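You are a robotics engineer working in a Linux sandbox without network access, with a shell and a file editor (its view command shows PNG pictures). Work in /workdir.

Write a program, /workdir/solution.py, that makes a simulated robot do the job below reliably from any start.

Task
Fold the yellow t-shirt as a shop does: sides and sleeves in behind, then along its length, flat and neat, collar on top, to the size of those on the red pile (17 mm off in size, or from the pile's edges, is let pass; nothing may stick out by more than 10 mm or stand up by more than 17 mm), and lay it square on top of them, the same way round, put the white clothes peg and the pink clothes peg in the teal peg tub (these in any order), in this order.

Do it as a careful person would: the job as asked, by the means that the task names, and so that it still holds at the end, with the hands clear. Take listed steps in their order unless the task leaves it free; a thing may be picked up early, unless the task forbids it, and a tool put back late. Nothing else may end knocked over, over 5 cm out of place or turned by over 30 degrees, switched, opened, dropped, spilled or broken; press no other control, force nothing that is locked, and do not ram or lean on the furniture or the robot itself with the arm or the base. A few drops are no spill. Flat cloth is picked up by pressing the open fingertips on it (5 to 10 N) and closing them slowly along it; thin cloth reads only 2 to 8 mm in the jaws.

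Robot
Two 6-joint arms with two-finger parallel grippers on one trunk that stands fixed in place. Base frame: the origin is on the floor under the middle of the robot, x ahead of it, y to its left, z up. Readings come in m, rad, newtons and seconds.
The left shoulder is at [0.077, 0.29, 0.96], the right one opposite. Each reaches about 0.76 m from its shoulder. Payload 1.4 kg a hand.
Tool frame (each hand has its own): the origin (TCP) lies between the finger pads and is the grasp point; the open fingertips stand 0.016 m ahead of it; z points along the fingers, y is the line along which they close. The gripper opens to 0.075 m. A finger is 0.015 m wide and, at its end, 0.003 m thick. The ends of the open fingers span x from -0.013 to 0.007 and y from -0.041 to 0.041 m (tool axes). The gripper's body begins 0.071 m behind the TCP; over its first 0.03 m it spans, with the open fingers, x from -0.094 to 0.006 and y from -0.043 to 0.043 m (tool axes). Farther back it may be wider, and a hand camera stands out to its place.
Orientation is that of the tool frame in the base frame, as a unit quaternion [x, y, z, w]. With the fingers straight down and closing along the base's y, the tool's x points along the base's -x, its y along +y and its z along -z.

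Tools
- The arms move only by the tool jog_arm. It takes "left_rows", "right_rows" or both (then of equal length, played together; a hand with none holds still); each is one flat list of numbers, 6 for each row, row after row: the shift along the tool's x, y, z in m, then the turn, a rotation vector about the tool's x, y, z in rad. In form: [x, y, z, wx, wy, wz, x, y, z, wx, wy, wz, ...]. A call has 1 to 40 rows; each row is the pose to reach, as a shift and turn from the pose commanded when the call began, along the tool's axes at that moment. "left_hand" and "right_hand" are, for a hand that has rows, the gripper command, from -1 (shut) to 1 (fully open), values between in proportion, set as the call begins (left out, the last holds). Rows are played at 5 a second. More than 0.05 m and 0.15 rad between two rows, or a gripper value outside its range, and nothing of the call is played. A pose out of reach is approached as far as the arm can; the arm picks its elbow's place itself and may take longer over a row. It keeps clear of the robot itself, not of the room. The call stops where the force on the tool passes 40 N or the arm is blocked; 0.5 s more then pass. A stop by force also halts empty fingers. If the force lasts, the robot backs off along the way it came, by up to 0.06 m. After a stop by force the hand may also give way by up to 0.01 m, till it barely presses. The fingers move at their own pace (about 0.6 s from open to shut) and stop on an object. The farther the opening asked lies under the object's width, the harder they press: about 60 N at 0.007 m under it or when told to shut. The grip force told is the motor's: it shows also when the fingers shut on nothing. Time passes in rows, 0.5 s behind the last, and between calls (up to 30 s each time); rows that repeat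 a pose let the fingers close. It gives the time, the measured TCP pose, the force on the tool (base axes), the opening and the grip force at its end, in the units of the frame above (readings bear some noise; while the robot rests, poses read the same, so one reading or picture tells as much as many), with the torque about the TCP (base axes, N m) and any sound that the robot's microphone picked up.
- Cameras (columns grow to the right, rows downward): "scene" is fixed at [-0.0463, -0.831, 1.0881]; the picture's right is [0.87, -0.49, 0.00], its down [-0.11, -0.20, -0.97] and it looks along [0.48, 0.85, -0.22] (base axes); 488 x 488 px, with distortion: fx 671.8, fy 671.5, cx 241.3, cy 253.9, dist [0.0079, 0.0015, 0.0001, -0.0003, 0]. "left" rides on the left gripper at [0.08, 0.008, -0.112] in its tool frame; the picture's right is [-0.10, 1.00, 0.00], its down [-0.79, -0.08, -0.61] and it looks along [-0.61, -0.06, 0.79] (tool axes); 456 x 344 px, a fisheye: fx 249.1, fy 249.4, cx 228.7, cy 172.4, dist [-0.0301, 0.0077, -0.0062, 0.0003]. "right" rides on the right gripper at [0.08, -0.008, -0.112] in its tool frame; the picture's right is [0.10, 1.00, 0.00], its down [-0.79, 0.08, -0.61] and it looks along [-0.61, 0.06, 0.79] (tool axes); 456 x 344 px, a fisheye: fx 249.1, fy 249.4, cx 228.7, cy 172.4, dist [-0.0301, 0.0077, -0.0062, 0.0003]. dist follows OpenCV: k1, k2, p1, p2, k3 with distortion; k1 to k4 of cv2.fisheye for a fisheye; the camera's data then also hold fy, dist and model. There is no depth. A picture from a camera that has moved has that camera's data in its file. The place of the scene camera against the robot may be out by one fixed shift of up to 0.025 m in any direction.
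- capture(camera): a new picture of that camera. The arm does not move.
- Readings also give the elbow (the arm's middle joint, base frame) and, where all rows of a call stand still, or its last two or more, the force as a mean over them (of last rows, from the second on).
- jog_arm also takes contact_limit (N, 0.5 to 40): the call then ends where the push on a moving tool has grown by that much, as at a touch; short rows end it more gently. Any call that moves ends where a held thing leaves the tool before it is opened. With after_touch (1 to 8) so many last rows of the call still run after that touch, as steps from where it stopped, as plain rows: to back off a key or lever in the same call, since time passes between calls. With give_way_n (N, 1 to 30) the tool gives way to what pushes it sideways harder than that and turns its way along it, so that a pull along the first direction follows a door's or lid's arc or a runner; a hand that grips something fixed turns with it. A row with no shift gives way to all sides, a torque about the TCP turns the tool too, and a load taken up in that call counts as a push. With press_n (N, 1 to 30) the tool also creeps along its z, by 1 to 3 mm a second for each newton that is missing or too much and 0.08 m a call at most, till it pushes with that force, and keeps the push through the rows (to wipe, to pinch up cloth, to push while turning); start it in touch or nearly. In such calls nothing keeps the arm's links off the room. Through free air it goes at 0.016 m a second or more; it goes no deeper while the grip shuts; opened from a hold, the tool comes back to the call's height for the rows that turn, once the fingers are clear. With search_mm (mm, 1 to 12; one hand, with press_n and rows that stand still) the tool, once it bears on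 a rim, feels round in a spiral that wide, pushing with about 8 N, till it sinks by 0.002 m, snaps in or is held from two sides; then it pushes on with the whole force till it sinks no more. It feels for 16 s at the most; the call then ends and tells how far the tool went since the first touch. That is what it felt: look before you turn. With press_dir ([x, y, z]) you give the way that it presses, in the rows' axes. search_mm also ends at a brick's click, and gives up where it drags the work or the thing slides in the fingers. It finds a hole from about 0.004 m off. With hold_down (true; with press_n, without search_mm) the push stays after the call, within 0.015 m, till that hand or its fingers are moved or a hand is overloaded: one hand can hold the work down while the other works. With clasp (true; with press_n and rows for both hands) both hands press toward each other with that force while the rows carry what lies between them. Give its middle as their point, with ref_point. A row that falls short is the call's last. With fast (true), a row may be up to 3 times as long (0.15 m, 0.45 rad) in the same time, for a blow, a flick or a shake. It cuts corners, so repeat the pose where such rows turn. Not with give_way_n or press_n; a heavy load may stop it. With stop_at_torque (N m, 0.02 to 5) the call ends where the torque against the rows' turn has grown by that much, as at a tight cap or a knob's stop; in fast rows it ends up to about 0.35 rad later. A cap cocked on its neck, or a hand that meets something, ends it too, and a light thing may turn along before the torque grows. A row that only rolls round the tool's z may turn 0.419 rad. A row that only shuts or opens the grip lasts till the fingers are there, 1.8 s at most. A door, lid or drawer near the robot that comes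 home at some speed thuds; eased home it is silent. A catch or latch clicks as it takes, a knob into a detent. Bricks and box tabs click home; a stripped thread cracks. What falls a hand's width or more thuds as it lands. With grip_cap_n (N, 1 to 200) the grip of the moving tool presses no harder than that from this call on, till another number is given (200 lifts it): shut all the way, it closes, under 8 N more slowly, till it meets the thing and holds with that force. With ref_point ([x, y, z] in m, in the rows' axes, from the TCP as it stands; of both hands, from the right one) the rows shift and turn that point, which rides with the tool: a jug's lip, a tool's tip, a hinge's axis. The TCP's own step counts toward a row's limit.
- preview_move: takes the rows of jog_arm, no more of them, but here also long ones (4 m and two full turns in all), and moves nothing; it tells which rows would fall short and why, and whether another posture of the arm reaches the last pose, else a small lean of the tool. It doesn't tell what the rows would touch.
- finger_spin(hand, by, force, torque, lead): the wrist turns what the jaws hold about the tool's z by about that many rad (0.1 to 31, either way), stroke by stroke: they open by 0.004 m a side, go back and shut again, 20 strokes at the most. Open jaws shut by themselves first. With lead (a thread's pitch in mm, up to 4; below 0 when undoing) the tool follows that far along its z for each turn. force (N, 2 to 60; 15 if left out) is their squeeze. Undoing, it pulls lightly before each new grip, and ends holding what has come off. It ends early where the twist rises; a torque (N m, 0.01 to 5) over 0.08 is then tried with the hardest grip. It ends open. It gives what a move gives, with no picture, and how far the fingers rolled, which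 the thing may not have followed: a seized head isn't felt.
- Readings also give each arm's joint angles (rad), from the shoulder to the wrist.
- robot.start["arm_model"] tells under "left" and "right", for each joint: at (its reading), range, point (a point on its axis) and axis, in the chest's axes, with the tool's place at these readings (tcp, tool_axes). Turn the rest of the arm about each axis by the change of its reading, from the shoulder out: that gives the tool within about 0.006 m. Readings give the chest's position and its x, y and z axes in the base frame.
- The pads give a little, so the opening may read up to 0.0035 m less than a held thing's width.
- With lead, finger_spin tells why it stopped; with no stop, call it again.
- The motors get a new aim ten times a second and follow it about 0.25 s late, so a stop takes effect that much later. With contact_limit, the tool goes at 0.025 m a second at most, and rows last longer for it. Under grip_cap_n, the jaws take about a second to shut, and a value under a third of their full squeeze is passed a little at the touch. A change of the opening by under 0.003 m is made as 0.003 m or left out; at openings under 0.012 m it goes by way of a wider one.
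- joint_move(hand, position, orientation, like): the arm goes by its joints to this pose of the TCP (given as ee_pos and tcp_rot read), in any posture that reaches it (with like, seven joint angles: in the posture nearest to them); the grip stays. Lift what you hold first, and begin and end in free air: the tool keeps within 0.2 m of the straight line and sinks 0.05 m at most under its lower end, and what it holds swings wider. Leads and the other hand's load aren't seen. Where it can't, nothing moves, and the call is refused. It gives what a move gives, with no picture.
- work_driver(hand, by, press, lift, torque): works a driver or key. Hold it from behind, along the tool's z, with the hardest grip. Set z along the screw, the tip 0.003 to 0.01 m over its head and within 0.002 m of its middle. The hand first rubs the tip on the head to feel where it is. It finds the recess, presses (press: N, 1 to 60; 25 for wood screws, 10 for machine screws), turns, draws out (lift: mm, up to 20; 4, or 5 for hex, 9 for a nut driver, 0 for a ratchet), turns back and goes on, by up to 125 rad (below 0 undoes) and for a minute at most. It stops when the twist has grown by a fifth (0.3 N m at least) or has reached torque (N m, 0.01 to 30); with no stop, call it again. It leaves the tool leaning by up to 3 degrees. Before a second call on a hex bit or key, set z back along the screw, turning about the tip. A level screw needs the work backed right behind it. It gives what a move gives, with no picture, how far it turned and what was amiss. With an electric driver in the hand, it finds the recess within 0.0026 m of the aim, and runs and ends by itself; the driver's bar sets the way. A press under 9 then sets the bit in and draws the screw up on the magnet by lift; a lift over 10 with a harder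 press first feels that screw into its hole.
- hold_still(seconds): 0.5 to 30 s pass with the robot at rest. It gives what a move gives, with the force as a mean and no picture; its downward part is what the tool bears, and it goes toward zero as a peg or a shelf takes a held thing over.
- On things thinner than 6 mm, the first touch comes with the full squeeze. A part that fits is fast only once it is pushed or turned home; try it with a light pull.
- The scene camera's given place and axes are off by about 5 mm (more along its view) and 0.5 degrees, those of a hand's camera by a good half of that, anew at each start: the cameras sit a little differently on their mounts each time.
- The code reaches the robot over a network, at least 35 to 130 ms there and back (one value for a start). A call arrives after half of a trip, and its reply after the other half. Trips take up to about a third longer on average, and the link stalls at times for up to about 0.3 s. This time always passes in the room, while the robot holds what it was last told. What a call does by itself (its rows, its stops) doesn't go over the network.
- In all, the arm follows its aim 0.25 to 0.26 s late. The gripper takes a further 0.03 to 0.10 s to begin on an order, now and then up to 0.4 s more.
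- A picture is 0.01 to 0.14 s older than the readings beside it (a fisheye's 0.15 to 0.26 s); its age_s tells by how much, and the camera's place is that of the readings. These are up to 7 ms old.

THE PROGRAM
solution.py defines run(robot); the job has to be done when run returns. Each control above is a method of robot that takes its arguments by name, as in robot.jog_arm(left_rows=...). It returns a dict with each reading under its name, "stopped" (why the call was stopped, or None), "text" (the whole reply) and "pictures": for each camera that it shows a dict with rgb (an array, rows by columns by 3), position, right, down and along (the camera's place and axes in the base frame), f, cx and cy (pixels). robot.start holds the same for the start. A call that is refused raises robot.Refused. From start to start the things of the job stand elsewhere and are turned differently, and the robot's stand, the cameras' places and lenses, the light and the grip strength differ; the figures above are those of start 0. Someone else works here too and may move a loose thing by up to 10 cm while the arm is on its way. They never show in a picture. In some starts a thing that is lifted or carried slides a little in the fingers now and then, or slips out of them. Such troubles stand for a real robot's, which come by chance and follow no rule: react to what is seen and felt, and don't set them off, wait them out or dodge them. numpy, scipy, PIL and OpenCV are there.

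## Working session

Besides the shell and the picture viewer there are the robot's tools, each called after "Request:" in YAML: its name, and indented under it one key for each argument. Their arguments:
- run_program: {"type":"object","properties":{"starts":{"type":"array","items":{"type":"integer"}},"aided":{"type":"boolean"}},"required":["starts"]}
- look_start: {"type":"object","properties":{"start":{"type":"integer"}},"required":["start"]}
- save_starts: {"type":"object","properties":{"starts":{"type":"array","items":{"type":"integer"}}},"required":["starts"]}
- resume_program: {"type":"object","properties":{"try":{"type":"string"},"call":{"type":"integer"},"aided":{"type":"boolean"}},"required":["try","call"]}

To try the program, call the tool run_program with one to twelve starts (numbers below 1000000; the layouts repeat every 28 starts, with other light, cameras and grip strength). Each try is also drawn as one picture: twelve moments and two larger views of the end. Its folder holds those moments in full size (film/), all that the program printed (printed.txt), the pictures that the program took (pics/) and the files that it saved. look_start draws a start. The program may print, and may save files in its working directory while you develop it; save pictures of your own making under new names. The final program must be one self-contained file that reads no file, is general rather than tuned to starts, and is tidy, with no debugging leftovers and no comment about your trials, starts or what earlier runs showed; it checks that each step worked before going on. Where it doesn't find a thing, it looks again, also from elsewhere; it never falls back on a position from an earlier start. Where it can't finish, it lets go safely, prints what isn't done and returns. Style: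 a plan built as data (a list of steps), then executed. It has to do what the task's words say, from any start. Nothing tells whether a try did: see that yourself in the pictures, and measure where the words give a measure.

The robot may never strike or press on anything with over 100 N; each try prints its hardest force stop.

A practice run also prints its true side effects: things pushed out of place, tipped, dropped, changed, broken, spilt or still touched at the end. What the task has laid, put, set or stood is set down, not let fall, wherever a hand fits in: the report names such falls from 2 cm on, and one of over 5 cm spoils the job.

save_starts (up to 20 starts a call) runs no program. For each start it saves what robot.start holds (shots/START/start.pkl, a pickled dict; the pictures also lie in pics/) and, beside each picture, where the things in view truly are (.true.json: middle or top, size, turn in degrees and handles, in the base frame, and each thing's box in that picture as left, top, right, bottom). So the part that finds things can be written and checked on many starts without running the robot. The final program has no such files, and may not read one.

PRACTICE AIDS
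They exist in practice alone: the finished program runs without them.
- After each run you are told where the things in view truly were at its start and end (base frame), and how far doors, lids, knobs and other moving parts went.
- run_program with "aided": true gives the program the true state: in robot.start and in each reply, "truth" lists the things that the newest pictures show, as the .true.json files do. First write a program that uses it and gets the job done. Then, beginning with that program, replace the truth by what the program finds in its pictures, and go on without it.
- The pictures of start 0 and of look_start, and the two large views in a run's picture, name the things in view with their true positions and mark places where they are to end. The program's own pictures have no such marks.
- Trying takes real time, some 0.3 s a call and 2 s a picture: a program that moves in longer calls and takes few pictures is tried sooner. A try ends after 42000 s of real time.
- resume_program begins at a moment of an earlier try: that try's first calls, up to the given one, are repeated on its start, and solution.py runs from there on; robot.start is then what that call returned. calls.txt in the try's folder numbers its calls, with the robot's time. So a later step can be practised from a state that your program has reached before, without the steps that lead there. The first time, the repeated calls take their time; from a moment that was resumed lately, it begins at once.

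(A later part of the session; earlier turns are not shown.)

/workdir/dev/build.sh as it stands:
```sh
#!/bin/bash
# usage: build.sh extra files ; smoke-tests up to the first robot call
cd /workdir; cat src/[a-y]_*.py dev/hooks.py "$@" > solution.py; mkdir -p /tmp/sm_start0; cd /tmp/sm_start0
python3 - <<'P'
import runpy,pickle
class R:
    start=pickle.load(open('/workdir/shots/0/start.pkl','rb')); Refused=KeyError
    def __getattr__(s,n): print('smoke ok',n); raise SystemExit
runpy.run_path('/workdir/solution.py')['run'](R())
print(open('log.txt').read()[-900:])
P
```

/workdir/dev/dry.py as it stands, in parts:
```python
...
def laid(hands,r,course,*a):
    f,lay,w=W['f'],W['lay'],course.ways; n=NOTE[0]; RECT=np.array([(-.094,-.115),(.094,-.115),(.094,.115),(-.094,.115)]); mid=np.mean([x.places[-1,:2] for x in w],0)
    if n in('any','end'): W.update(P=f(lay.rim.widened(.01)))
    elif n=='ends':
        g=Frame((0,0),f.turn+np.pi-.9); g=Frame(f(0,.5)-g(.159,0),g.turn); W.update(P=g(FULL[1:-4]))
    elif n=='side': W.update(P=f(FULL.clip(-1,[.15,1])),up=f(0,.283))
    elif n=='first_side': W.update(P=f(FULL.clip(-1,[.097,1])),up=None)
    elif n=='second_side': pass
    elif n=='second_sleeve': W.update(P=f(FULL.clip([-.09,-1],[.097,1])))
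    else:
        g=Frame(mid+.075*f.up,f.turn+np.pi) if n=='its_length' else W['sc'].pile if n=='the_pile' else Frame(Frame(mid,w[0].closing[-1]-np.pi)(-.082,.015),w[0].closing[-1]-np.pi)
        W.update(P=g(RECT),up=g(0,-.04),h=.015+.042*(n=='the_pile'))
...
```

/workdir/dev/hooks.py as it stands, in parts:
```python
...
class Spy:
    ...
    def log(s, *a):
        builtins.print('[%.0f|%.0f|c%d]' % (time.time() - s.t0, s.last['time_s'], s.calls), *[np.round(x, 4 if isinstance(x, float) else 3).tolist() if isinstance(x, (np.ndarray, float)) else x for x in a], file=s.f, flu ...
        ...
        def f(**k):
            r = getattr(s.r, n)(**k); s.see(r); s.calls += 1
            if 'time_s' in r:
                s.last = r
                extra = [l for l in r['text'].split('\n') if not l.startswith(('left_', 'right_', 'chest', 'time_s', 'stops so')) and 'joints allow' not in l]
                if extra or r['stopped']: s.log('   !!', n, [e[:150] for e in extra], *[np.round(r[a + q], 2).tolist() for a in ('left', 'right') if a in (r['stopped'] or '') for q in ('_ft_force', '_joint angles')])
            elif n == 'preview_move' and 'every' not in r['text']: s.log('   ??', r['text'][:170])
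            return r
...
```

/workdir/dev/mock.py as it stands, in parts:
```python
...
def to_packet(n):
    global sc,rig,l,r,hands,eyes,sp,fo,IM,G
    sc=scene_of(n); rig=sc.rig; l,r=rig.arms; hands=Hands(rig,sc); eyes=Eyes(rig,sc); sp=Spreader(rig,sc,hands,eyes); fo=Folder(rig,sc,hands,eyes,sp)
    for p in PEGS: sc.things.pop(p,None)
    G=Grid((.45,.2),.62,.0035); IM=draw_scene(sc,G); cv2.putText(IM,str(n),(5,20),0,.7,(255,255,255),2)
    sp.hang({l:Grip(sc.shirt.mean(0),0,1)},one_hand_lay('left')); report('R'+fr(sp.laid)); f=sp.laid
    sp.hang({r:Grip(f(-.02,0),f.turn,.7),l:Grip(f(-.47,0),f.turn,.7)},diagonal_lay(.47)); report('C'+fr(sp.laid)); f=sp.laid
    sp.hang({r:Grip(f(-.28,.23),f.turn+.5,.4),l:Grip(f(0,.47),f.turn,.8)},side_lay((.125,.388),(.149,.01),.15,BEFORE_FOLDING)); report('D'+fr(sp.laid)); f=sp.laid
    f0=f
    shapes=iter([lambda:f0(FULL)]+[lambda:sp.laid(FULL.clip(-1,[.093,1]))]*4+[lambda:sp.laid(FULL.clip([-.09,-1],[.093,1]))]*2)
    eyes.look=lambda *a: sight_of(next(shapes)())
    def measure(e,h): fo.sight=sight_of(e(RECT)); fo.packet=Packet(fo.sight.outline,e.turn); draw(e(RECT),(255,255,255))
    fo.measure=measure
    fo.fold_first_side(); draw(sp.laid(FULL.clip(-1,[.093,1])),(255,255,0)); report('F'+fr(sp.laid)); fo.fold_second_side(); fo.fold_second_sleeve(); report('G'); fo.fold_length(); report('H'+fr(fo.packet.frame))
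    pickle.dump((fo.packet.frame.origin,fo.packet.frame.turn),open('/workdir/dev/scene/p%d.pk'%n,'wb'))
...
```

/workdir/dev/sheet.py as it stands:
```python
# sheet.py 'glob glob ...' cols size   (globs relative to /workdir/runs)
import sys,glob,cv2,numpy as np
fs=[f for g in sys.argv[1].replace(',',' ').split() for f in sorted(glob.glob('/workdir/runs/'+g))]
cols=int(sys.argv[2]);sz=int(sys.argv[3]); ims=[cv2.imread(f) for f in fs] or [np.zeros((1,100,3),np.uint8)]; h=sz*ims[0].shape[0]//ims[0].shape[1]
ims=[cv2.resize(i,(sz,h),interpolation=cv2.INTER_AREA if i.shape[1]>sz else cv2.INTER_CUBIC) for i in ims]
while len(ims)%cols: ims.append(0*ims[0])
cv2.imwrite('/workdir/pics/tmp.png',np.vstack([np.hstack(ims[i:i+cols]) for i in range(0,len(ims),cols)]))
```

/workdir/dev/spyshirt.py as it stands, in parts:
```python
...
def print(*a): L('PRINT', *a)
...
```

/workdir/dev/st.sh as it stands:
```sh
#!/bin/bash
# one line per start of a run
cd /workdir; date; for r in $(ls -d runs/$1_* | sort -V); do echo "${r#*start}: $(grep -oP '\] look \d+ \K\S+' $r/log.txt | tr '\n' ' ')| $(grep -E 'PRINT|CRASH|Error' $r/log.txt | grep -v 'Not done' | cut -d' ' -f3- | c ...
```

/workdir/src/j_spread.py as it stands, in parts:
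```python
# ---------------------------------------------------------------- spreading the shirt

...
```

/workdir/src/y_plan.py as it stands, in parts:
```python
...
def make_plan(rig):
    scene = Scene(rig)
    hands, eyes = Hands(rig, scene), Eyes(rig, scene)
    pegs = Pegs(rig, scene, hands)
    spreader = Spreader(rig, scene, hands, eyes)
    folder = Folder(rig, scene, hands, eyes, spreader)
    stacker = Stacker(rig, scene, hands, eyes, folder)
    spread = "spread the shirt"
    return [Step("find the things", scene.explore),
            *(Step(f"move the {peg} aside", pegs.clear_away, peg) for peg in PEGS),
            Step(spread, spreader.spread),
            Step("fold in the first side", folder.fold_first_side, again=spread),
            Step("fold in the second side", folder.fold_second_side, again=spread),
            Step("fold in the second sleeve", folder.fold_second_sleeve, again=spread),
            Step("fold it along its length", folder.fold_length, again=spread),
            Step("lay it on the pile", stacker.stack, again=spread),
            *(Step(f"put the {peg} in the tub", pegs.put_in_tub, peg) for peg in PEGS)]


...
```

View /workdir/pics/tmp.png

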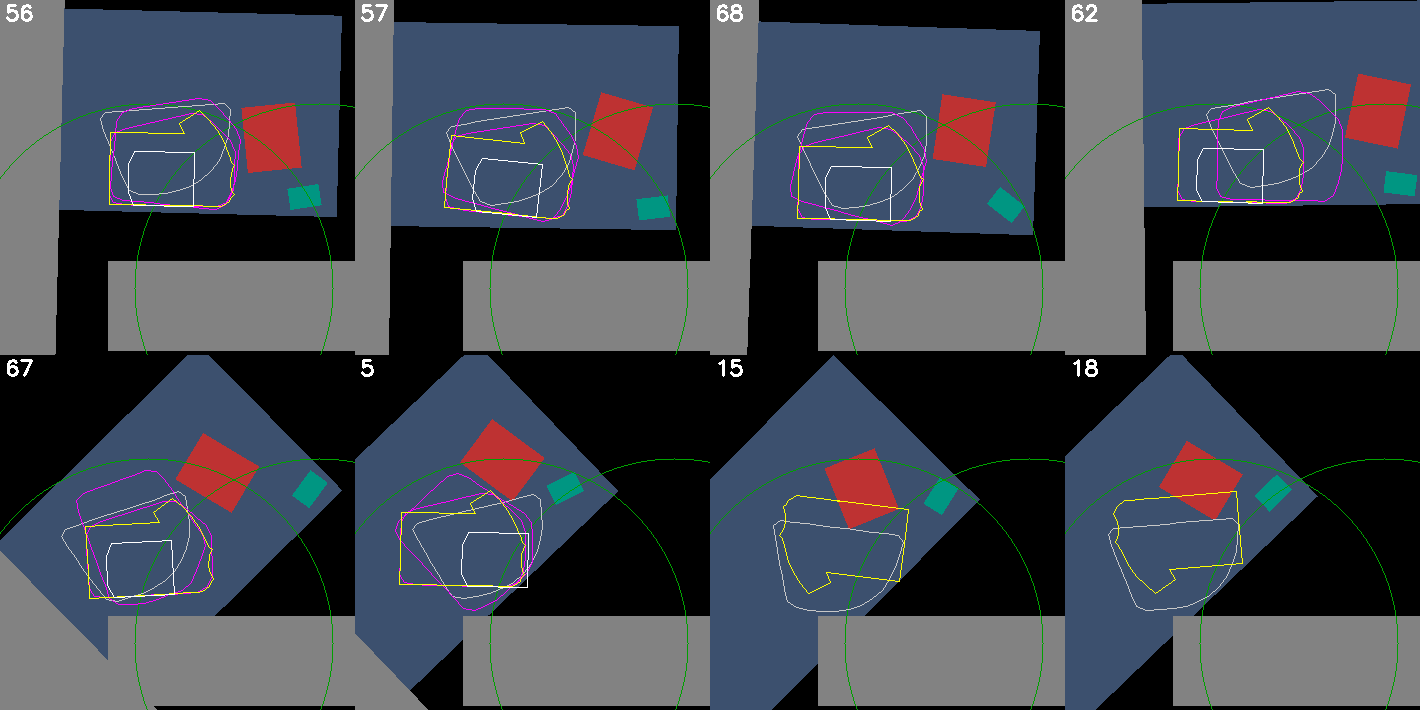

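```bash
cd /workdir && bash dev/build.sh dev/spyon.py dev/spyshirt.py; python3 dev/dry.py 3 2
```

```text
smoke ok joint_move
[10|0|c0] STEP put the pink peg in the tub
[10|0|c0] PRINT Done.
```

Request:
run_program:
  starts: [29,31,35,37,39,42,47,49,50,51,53,55]
  aided: true

```text
start 29: the program ran to its end; ended at 756 s after 431 calls; force stops 0; side effects: none; picture: runs/044_start29/film.png
truly, at the start (base frame, m): yellow t-shirt middle [0.54, 0.334, 0.766], its own corners (two of the hem, then the upper outer ends) [[0.558, 0.327, 0.741], [0.524, 0.385, 0.741], [0.503, 0.421, 0.745], [0.606, 0.26, 0.741]], the middle of its top edge [0.541, 0.449, 0.741], 24% lying open; white clothes peg middle [0.339, 0.044, 0.748], turned 112.0 degrees; teal peg tub top [0.342, -0.218, 0.744], turned -83.0 degrees; pink clothes peg middle [0.394, -0.064, 0.748], turned 43.0 degrees; teal peg tub middle [0.342, -0.218, 0.76], turned -83.0 degrees
truly, at the end (base frame, m): yellow t-shirt middle [0.481, 0.282, 0.745], its own corners (two of the hem, then the upper outer ends) [[0.637, 0.477, 0.742], [0.409, 0.526, 0.747], [0.444, 0.163, 0.746], [0.662, 0.14, 0.746]], the middle of its top edge [0.412, 0.096, 0.742], 79% lying open; white clothes peg middle [0.45, -0.217, 0.748], turned 130.0 degrees; teal peg tub top [0.342, -0.218, 0.744], turned -83.0 degrees; pink clothes peg middle [0.537, -0.236, 0.748], turned -56.0 degrees; teal peg tub middle [0.342, -0.218, 0.76], turned -83.0 degrees
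truly, parts that move: top dark chest of drawers dark drawer slides from 0 (shut) to 313 (open) mm: 0 at the start, 0 to 0 on the way, 0 at the end

start 31: the program ran to its end; ended at 823 s after 521 calls; force stops 0; side effects: tee on the floor; picture: runs/044_start31/film.png
truly, at the start (base frame, m): yellow t-shirt middle [0.596, 0.038, 0.766], its own corners (two of the hem, then the upper outer ends) [[0.612, 0.028, 0.741], [0.588, 0.091, 0.741], [0.572, 0.13, 0.745], [0.649, -0.045, 0.741]], the middle of its top edge [0.614, 0.151, 0.741], 24% lying open; white clothes peg middle [0.333, -0.132, 0.748], turned 33.0 degrees; teal peg tub top [0.374, -0.352, 0.744], turned -104.0 degrees; pink clothes peg middle [0.379, -0.244, 0.748], turned 145.0 degrees; teal peg tub middle [0.374, -0.352, 0.76], turned -104.0 degrees; folded red t-shirt middle [0.599, -0.29, 0.771], turned -81.0 degrees; folded red t-shirt middle [0.598, -0.281, 0.75], turned -84.0 degrees
truly, at the end (base frame, m): yellow t-shirt middle [0.247, -0.525, 0.017], its own corners (two of the hem, then the upper outer ends) [[0.087, -0.411, 0.008], [0.304, -0.406, 0.006], [0.319, -0.549, 0.001], [0.225, -0.603, 0.031]], the middle of its top edge [0.402, -0.56, 0.027], 33% lying open; white clothes peg middle [0.613, -0.453, 0.748], turned -20.0 degrees; teal peg tub top [0.374, -0.352, 0.744], turned -104.0 degrees; pink clothes peg middle [0.447, -0.441, 0.748], turned -158.0 degrees; teal peg tub middle [0.374, -0.352, 0.76], turned -104.0 degrees
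truly, parts that move: top dark chest of drawers dark drawer slides from 0 (shut) to 313 (open) mm: 0 at the start, 0 to 0 on the way, 0 at the end

start 35: the program ran to its end; ended at 731 s after 431 calls; force stops 0; side effects: none; picture: runs/044_start35/film.png
truly, at the start (base frame, m): yellow t-shirt middle [0.452, 0.19, 0.766], its own corners (two of the hem, then the upper outer ends) [[0.468, 0.18, 0.741], [0.448, 0.244, 0.741], [0.436, 0.284, 0.745], [0.499, 0.104, 0.741]], the middle of its top edge [0.479, 0.302, 0.741], 24% lying open; white clothes peg middle [0.316, -0.075, 0.748], turned -134.0 degrees; teal peg tub top [0.362, -0.295, 0.744], turned -178.0 degrees; pink clothes peg middle [0.343, -0.173, 0.748], turned -145.0 degrees; teal peg tub middle [0.362, -0.295, 0.76], turned -178.0 degrees; folded red t-shirt middle [0.583, -0.134, 0.771], turned -107.0 degrees; folded red t-shirt middle [0.582, -0.13, 0.75], turned -109.0 degrees
truly, at the end (base frame, m): yellow t-shirt middle [0.561, 0.211, 0.747], its own corners (two of the hem, then the upper outer ends) [[0.33, 0.348, 0.742], [0.377, 0.053, 0.743], [0.71, -0.002, 0.748], [0.657, 0.457, 0.758]], the middle of its top edge [0.617, 0.219, 0.748], 80% lying open; white clothes peg middle [0.511, -0.315, 0.748], turned -139.0 degrees; teal peg tub top [0.362, -0.295, 0.744], turned -178.0 degrees; pink clothes peg middle [0.343, -0.173, 0.748], turned -145.0 degrees; teal peg tub middle [0.362, -0.295, 0.76], turned -178.0 degrees

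start 37: the program ran to its end; ended at 747 s after 441 calls; force stops 0; side effects: none; picture: runs/044_start37/film.png
truly, at the start (base frame, m): yellow t-shirt middle [0.552, 0.088, 0.766], its own corners (two of the hem, then the upper outer ends) [[0.565, 0.075, 0.741], [0.556, 0.141, 0.741], [0.549, 0.183, 0.745], [0.585, -0.005, 0.741]], the middle of its top edge [0.595, 0.195, 0.741], 24% lying open; white clothes peg middle [0.383, -0.105, 0.748], turned 130.0 degrees; teal peg tub top [0.412, -0.34, 0.744], turned -101.0 degrees; pink clothes peg middle [0.362, -0.227, 0.748], turned 34.0 degrees; teal peg tub middle [0.412, -0.34, 0.76], turned -101.0 degrees; folded red t-shirt middle [0.614, -0.169, 0.771], turned -86.0 degrees; folded red t-shirt middle [0.615, -0.164, 0.75], turned -89.0 degrees
truly, at the end (base frame, m): yellow t-shirt middle [0.498, 0.177, 0.745], its own corners (two of the hem, then the upper outer ends) [[0.671, 0.375, 0.742], [0.41, 0.417, 0.75], [0.454, 0.066, 0.749], [0.695, 0.023, 0.745]], the middle of its top edge [0.438, -0.014, 0.742], 85% lying open; white clothes peg middle [0.573, -0.358, 0.748], turned 27.0 degrees; teal peg tub top [0.412, -0.34, 0.744], turned -101.0 degrees; pink clothes peg middle [0.362, -0.227, 0.748], turned 34.0 degrees; teal peg tub middle [0.412, -0.34, 0.76], turned -101.0 degrees; oil lamp leaflet middle [0.744, 0.755, 0.873], turned -90.0 degrees

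start 39: the program ran to its end; ended at 737 s after 473 calls; force stops 0; side effects: none; picture: runs/044_start39/film.png
truly, at the start (base frame, m): yellow t-shirt middle [0.405, 0.173, 0.766], its own corners (two of the hem, then the upper outer ends) [[0.424, 0.173, 0.741], [0.371, 0.213, 0.741], [0.337, 0.238, 0.745], [0.495, 0.13, 0.741]], the middle of its top edge [0.36, 0.278, 0.741], 24% lying open; white clothes peg middle [0.467, -0.072, 0.748], turned -18.0 degrees; pink clothes peg middle [0.514, -0.182, 0.748], turned 21.0 degrees; folded red t-shirt middle [0.669, 0.063, 0.771], turned -31.0 degrees; folded red t-shirt middle [0.662, 0.069, 0.75], turned -33.0 degrees
truly, at the end (base frame, m): yellow t-shirt middle [0.401, 0.131, 0.756], its own corners (two of the hem, then the upper outer ends) [[0.391, 0.307, 0.742], [0.489, 0.19, 0.751], [0.398, 0.108, 0.763], [0.408, 0.256, 0.741]], the middle of its top edge [0.428, 0.187, 0.769], 31% lying open; white clothes peg middle [0.634, -0.148, 0.748], turned 0.0 degrees; teal peg tub top [0.609, -0.262, 0.744], turned -37.0 degrees; pink clothes peg middle [0.514, -0.182, 0.748], turned 21.0 degrees; folded red t-shirt middle [0.669, 0.063, 0.771], turned -31.0 degrees; folded red t-shirt middle [0.662, 0.069, 0.75], turned -33.0 degrees

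start 42: the program ran to its end; ended at 673 s after 397 calls; force stops 0; side effects: none; picture: runs/044_start42/film.png
truly, at the start (base frame, m): yellow t-shirt middle [0.422, 0.18, 0.766], its own corners (two of the hem, then the upper outer ends) [[0.44, 0.183, 0.741], [0.381, 0.214, 0.741], [0.344, 0.233, 0.745], [0.517, 0.152, 0.741]], the middle of its top edge [0.361, 0.277, 0.741], 24% lying open; white clothes peg middle [0.463, -0.109, 0.748], turned -86.0 degrees; teal peg tub top [0.626, -0.247, 0.744], turned -52.0 degrees; pink clothes peg middle [0.522, -0.187, 0.748], turned 41.0 degrees; folded red t-shirt middle [0.628, 0.047, 0.771], turned -14.0 degrees; folded red t-shirt middle [0.626, 0.043, 0.75], turned -17.0 degrees
truly, at the end (base frame, m): yellow t-shirt middle [0.43, 0.309, 0.744], its own corners (two of the hem, then the upper outer ends) [[0.557, 0.554, 0.751], [0.694, 0.278, 0.752], [0.429, 0.048, 0.752], [0.28, 0.339, 0.742]], the middle of its top edge [0.247, 0.231, 0.742], 92% lying open; white clothes peg middle [0.597, -0.13, 0.748], turned -7.0 degrees; teal peg tub top [0.626, -0.247, 0.744], turned -52.0 degrees; pink clothes peg middle [0.522, -0.187, 0.748], turned 41.0 degrees; folded red t-shirt middle [0.627, 0.04, 0.75], turned -16.0 degrees; folded red t-shirt middle [0.636, 0.034, 0.771], turned -8.0 degrees

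start 47: the program ran to its end; ended at 767 s after 500 calls; force stops 1, the hardest at 142 N; side effects: none; picture: runs/044_start47/film.png
truly, at the start (base frame, m): yellow t-shirt middle [0.507, 0.124, 0.766], its own corners (two of the hem, then the upper outer ends) [[0.524, 0.114, 0.741], [0.5, 0.177, 0.741], [0.484, 0.216, 0.745], [0.56, 0.04, 0.741]], the middle of its top edge [0.526, 0.237, 0.741], 24% lying open; white clothes peg middle [0.449, -0.034, 0.748], turned -68.0 degrees; teal peg tub top [0.391, -0.316, 0.744], turned -99.0 degrees; pink clothes peg middle [0.413, -0.115, 0.748], turned -11.0 degrees; teal peg tub middle [0.391, -0.316, 0.76], turned -99.0 degrees; folded red t-shirt middle [0.614, -0.225, 0.771], turned -67.0 degrees; folded red t-shirt middle [0.611, -0.223, 0.75], turned -69.0 degrees
truly, at the end (base frame, m): yellow t-shirt middle [0.581, 0.155, 0.748], its own corners (two of the hem, then the upper outer ends) [[0.697, -0.066, 0.747], [0.49, 0.084, 0.746], [0.658, 0.383, 0.759], [0.424, 0.025, 0.745]], the middle of its top edge [0.47, 0.281, 0.744], 56% lying open; white clothes peg middle [0.469, -0.347, 0.748], turned -137.0 degrees; teal peg tub top [0.391, -0.316, 0.744], turned -99.0 degrees; pink clothes peg middle [0.673, -0.35, 0.748], turned -13.0 degrees; teal peg tub middle [0.391, -0.316, 0.76], turned -99.0 degrees
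truly, parts that move: top dark chest of drawers dark drawer slides from 0 (shut) to 313 (open) mm: 0 at the start, 0 to 0 on the way, 0 at the end

start 49: the program ran to its end; ended at 681 s after 427 calls; force stops 0; side effects: none; picture: runs/044_start49/film.png
truly, at the start (base frame, m): yellow t-shirt middle [0.456, 0.114, 0.766], its own corners (two of the hem, then the upper outer ends) [[0.471, 0.102, 0.741], [0.458, 0.168, 0.741], [0.45, 0.209, 0.745], [0.494, 0.023, 0.741]], the middle of its top edge [0.495, 0.223, 0.741], 24% lying open; white clothes peg middle [0.365, -0.126, 0.748], turned -116.0 degrees; teal peg tub top [0.35, -0.314, 0.744], turned -94.0 degrees; pink clothes peg middle [0.339, -0.209, 0.748], turned 16.0 degrees; teal peg tub middle [0.35, -0.314, 0.76], turned -94.0 degrees; folded red t-shirt middle [0.566, -0.133, 0.771], turned -61.0 degrees; folded red t-shirt middle [0.563, -0.135, 0.75], turned -63.0 degrees
truly, at the end (base frame, m): yellow t-shirt middle [0.469, 0.131, 0.752], its own corners (two of the hem, then the upper outer ends) [[0.44, 0.23, 0.781], [0.586, 0.335, 0.746], [0.584, 0.249, 0.741], [0.353, -0.08, 0.763]], the middle of its top edge [0.503, 0.083, 0.742], 41% lying open; white clothes peg middle [0.623, -0.31, 0.748], turned -155.0 degrees; teal peg tub top [0.35, -0.314, 0.744], turned -94.0 degrees; pink clothes peg middle [0.339, -0.209, 0.748], turned 16.0 degrees; teal peg tub middle [0.35, -0.314, 0.76], turned -94.0 degrees; folded red t-shirt middle [0.566, -0.141, 0.75], turned -64.0 degrees; folded red t-shirt middle [0.585, -0.174, 0.771], turned -69.0 degrees
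truly, parts that move: top dark chest of drawers dark drawer slides from 0 (shut) to 313 (open) mm: 0 at the start, 0 to 0 on the way, 0 at the end

start 50: the program ran to its end; ended at 857 s after 533 calls; force stops 2, the hardest at 42 N; side effects: none; picture: runs/044_start50/film.png
truly, at the start (base frame, m): yellow t-shirt middle [0.589, 0.333, 0.766], its own corners (two of the hem, then the upper outer ends) [[0.606, 0.325, 0.741], [0.574, 0.384, 0.741], [0.554, 0.421, 0.745], [0.652, 0.257, 0.741]], the middle of its top edge [0.593, 0.447, 0.741], 24% lying open; white clothes peg middle [0.379, 0.014, 0.748], turned 8.0 degrees; teal peg tub top [0.386, -0.145, 0.744], turned -107.0 degrees; pink clothes peg middle [0.491, 0.056, 0.748], turned 32.0 degrees; teal peg tub middle [0.386, -0.145, 0.76], turned -107.0 degrees
truly, at the end (base frame, m): yellow t-shirt middle [0.556, 0.234, 0.745], its own corners (two of the hem, then the upper outer ends) [[0.333, 0.377, 0.742], [0.369, 0.064, 0.754], [0.696, 0.016, 0.761], [0.652, 0.461, 0.75]], the middle of its top edge [0.571, 0.233, 0.746], 74% lying open; white clothes peg middle [0.451, -0.207, 0.748], turned -105.0 degrees; teal peg tub top [0.386, -0.145, 0.744], turned -107.0 degrees; pink clothes peg middle [0.443, -0.066, 0.748], turned -54.0 degrees; folded red t-shirt middle [0.609, -0.103, 0.771], turned -90.0 degrees; folded red t-shirt middle [0.607, -0.1, 0.75], turned -93.0 degrees
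truly, parts that move: top dark chest of drawers dark drawer slides from 0 (shut) to 313 (open) mm: 0 at the start, 0 to 0 on the way, 0 at the end

start 51: the program ran to its end; ended at 728 s after 453 calls; force stops 0; side effects: none; picture: runs/044_start51/film.png
truly, at the start (base frame, m): yellow t-shirt middle [0.576, 0.036, 0.766], its own corners (two of the hem, then the upper outer ends) [[0.595, 0.036, 0.741], [0.544, 0.079, 0.741], [0.511, 0.105, 0.745], [0.663, -0.011, 0.741]], the middle of its top edge [0.537, 0.144, 0.741], 24% lying open; white clothes peg middle [0.392, -0.195, 0.748], turned -123.0 degrees; teal peg tub top [0.46, -0.412, 0.744], turned -92.0 degrees; pink clothes peg middle [0.342, -0.341, 0.748], turned -23.0 degrees; teal peg tub middle [0.46, -0.412, 0.76], turned -92.0 degrees; folded red t-shirt middle [0.618, -0.213, 0.771], turned -82.0 degrees; folded red t-shirt middle [0.618, -0.204, 0.75], turned -84.0 degrees
truly, at the end (base frame, m): yellow t-shirt middle [0.556, 0.141, 0.747], its own corners (two of the hem, then the upper outer ends) [[0.715, -0.063, 0.758], [0.499, 0.062, 0.752], [0.644, 0.388, 0.75], [0.391, -0.005, 0.747]], the middle of its top edge [0.431, 0.248, 0.742], 67% lying open; white clothes peg middle [0.591, -0.416, 0.748], turned 145.0 degrees; teal peg tub top [0.46, -0.412, 0.744], turned -92.0 degrees; pink clothes peg middle [0.342, -0.341, 0.748], turned -23.0 degrees; brass oil cup middle [0.37, 0.575, 0.758], turned 180.0 degrees; teal peg tub middle [0.46, -0.412, 0.76], turned -92.0 degrees
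truly, parts that move: top dark chest of drawers dark drawer slides from 0 (shut) to 313 (open) mm: 0 at the start, 0 to 0 on the way, 0 at the end

start 53: the program ran to its end; ended at 720 s after 429 calls; force stops 0; side effects: none; picture: runs/044_start53/film.png
truly, at the start (base frame, m): yellow t-shirt middle [0.54, 0.303, 0.766], its own corners (two of the hem, then the upper outer ends) [[0.555, 0.291, 0.741], [0.54, 0.356, 0.741], [0.529, 0.397, 0.745], [0.582, 0.213, 0.741]], the middle of its top edge [0.573, 0.413, 0.741], 24% lying open; white clothes peg middle [0.323, 0.061, 0.748], turned 61.0 degrees; teal peg tub top [0.387, -0.203, 0.744], turned -97.0 degrees; pink clothes peg middle [0.355, -0.1, 0.748], turned 172.0 degrees; teal peg tub middle [0.387, -0.203, 0.76], turned -97.0 degrees; folded red t-shirt middle [0.592, -0.079, 0.771], turned -84.0 degrees; folded red t-shirt middle [0.593, -0.072, 0.75], turned -87.0 degrees
truly, at the end (base frame, m): yellow t-shirt middle [0.492, 0.263, 0.745], its own corners (two of the hem, then the upper outer ends) [[0.662, 0.457, 0.742], [0.415, 0.503, 0.757], [0.455, 0.155, 0.745], [0.68, 0.115, 0.743]], the middle of its top edge [0.425, 0.075, 0.742], 83% lying open; white clothes peg middle [0.634, -0.237, 0.748], turned 35.0 degrees; teal peg tub top [0.387, -0.203, 0.744], turned -97.0 degrees; pink clothes peg middle [0.355, -0.1, 0.748], turned 172.0 degrees; folded red t-shirt middle [0.61, -0.097, 0.75], turned -78.0 degrees; folded red t-shirt middle [0.632, -0.126, 0.771], turned -70.0 degrees
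truly, parts that move: top dark chest of drawers dark drawer slides from 0 (shut) to 313 (open) mm: 0 at the start, 0 to 0 on the way, 0 at the end

start 55: the program ran to its end; ended at 717 s after 466 calls; force stops 0; side effects: none; picture: runs/044_start55/film.png
truly, at the start (base frame, m): yellow t-shirt middle [0.592, 0.094, 0.766], its own corners (two of the hem, then the upper outer ends) [[0.611, 0.096, 0.741], [0.556, 0.134, 0.741], [0.521, 0.157, 0.745], [0.683, 0.055, 0.741]], the middle of its top edge [0.544, 0.199, 0.741], 24% lying open; white clothes peg middle [0.368, -0.167, 0.748], turned 38.0 degrees; teal peg tub top [0.343, -0.402, 0.744], turned -68.0 degrees; pink clothes peg middle [0.337, -0.264, 0.748], turned -7.0 degrees; teal peg tub middle [0.343, -0.402, 0.76], turned -68.0 degrees; folded red t-shirt middle [0.577, -0.311, 0.771], turned -59.0 degrees; folded red t-shirt middle [0.573, -0.312, 0.75], turned -62.0 degrees
truly, at the end (base frame, m): yellow t-shirt middle [0.602, 0.039, 0.753], its own corners (two of the hem, then the upper outer ends) [[0.558, 0.237, 0.742], [0.529, 0.177, 0.745], [0.567, -0.087, 0.752], [0.474, -0.007, 0.748]], the middle of its top edge [0.693, -0.079, 0.741], 46% lying open; pink clothes peg middle [0.454, -0.444, 0.748], turned -64.0 degrees; folded red t-shirt middle [0.577, -0.311, 0.771], turned -59.0 degrees; folded red t-shirt middle [0.573, -0.312, 0.75], turned -62.0 degrees; brass oil cup middle [0.37, 0.647, 0.758], turned 180.0 degrees
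truly, parts that move: top dark chest of drawers dark drawer slides from 0 (shut) to 313 (open) mm: 0 at the start, 0 to 0 on the way, 0 at the end
```

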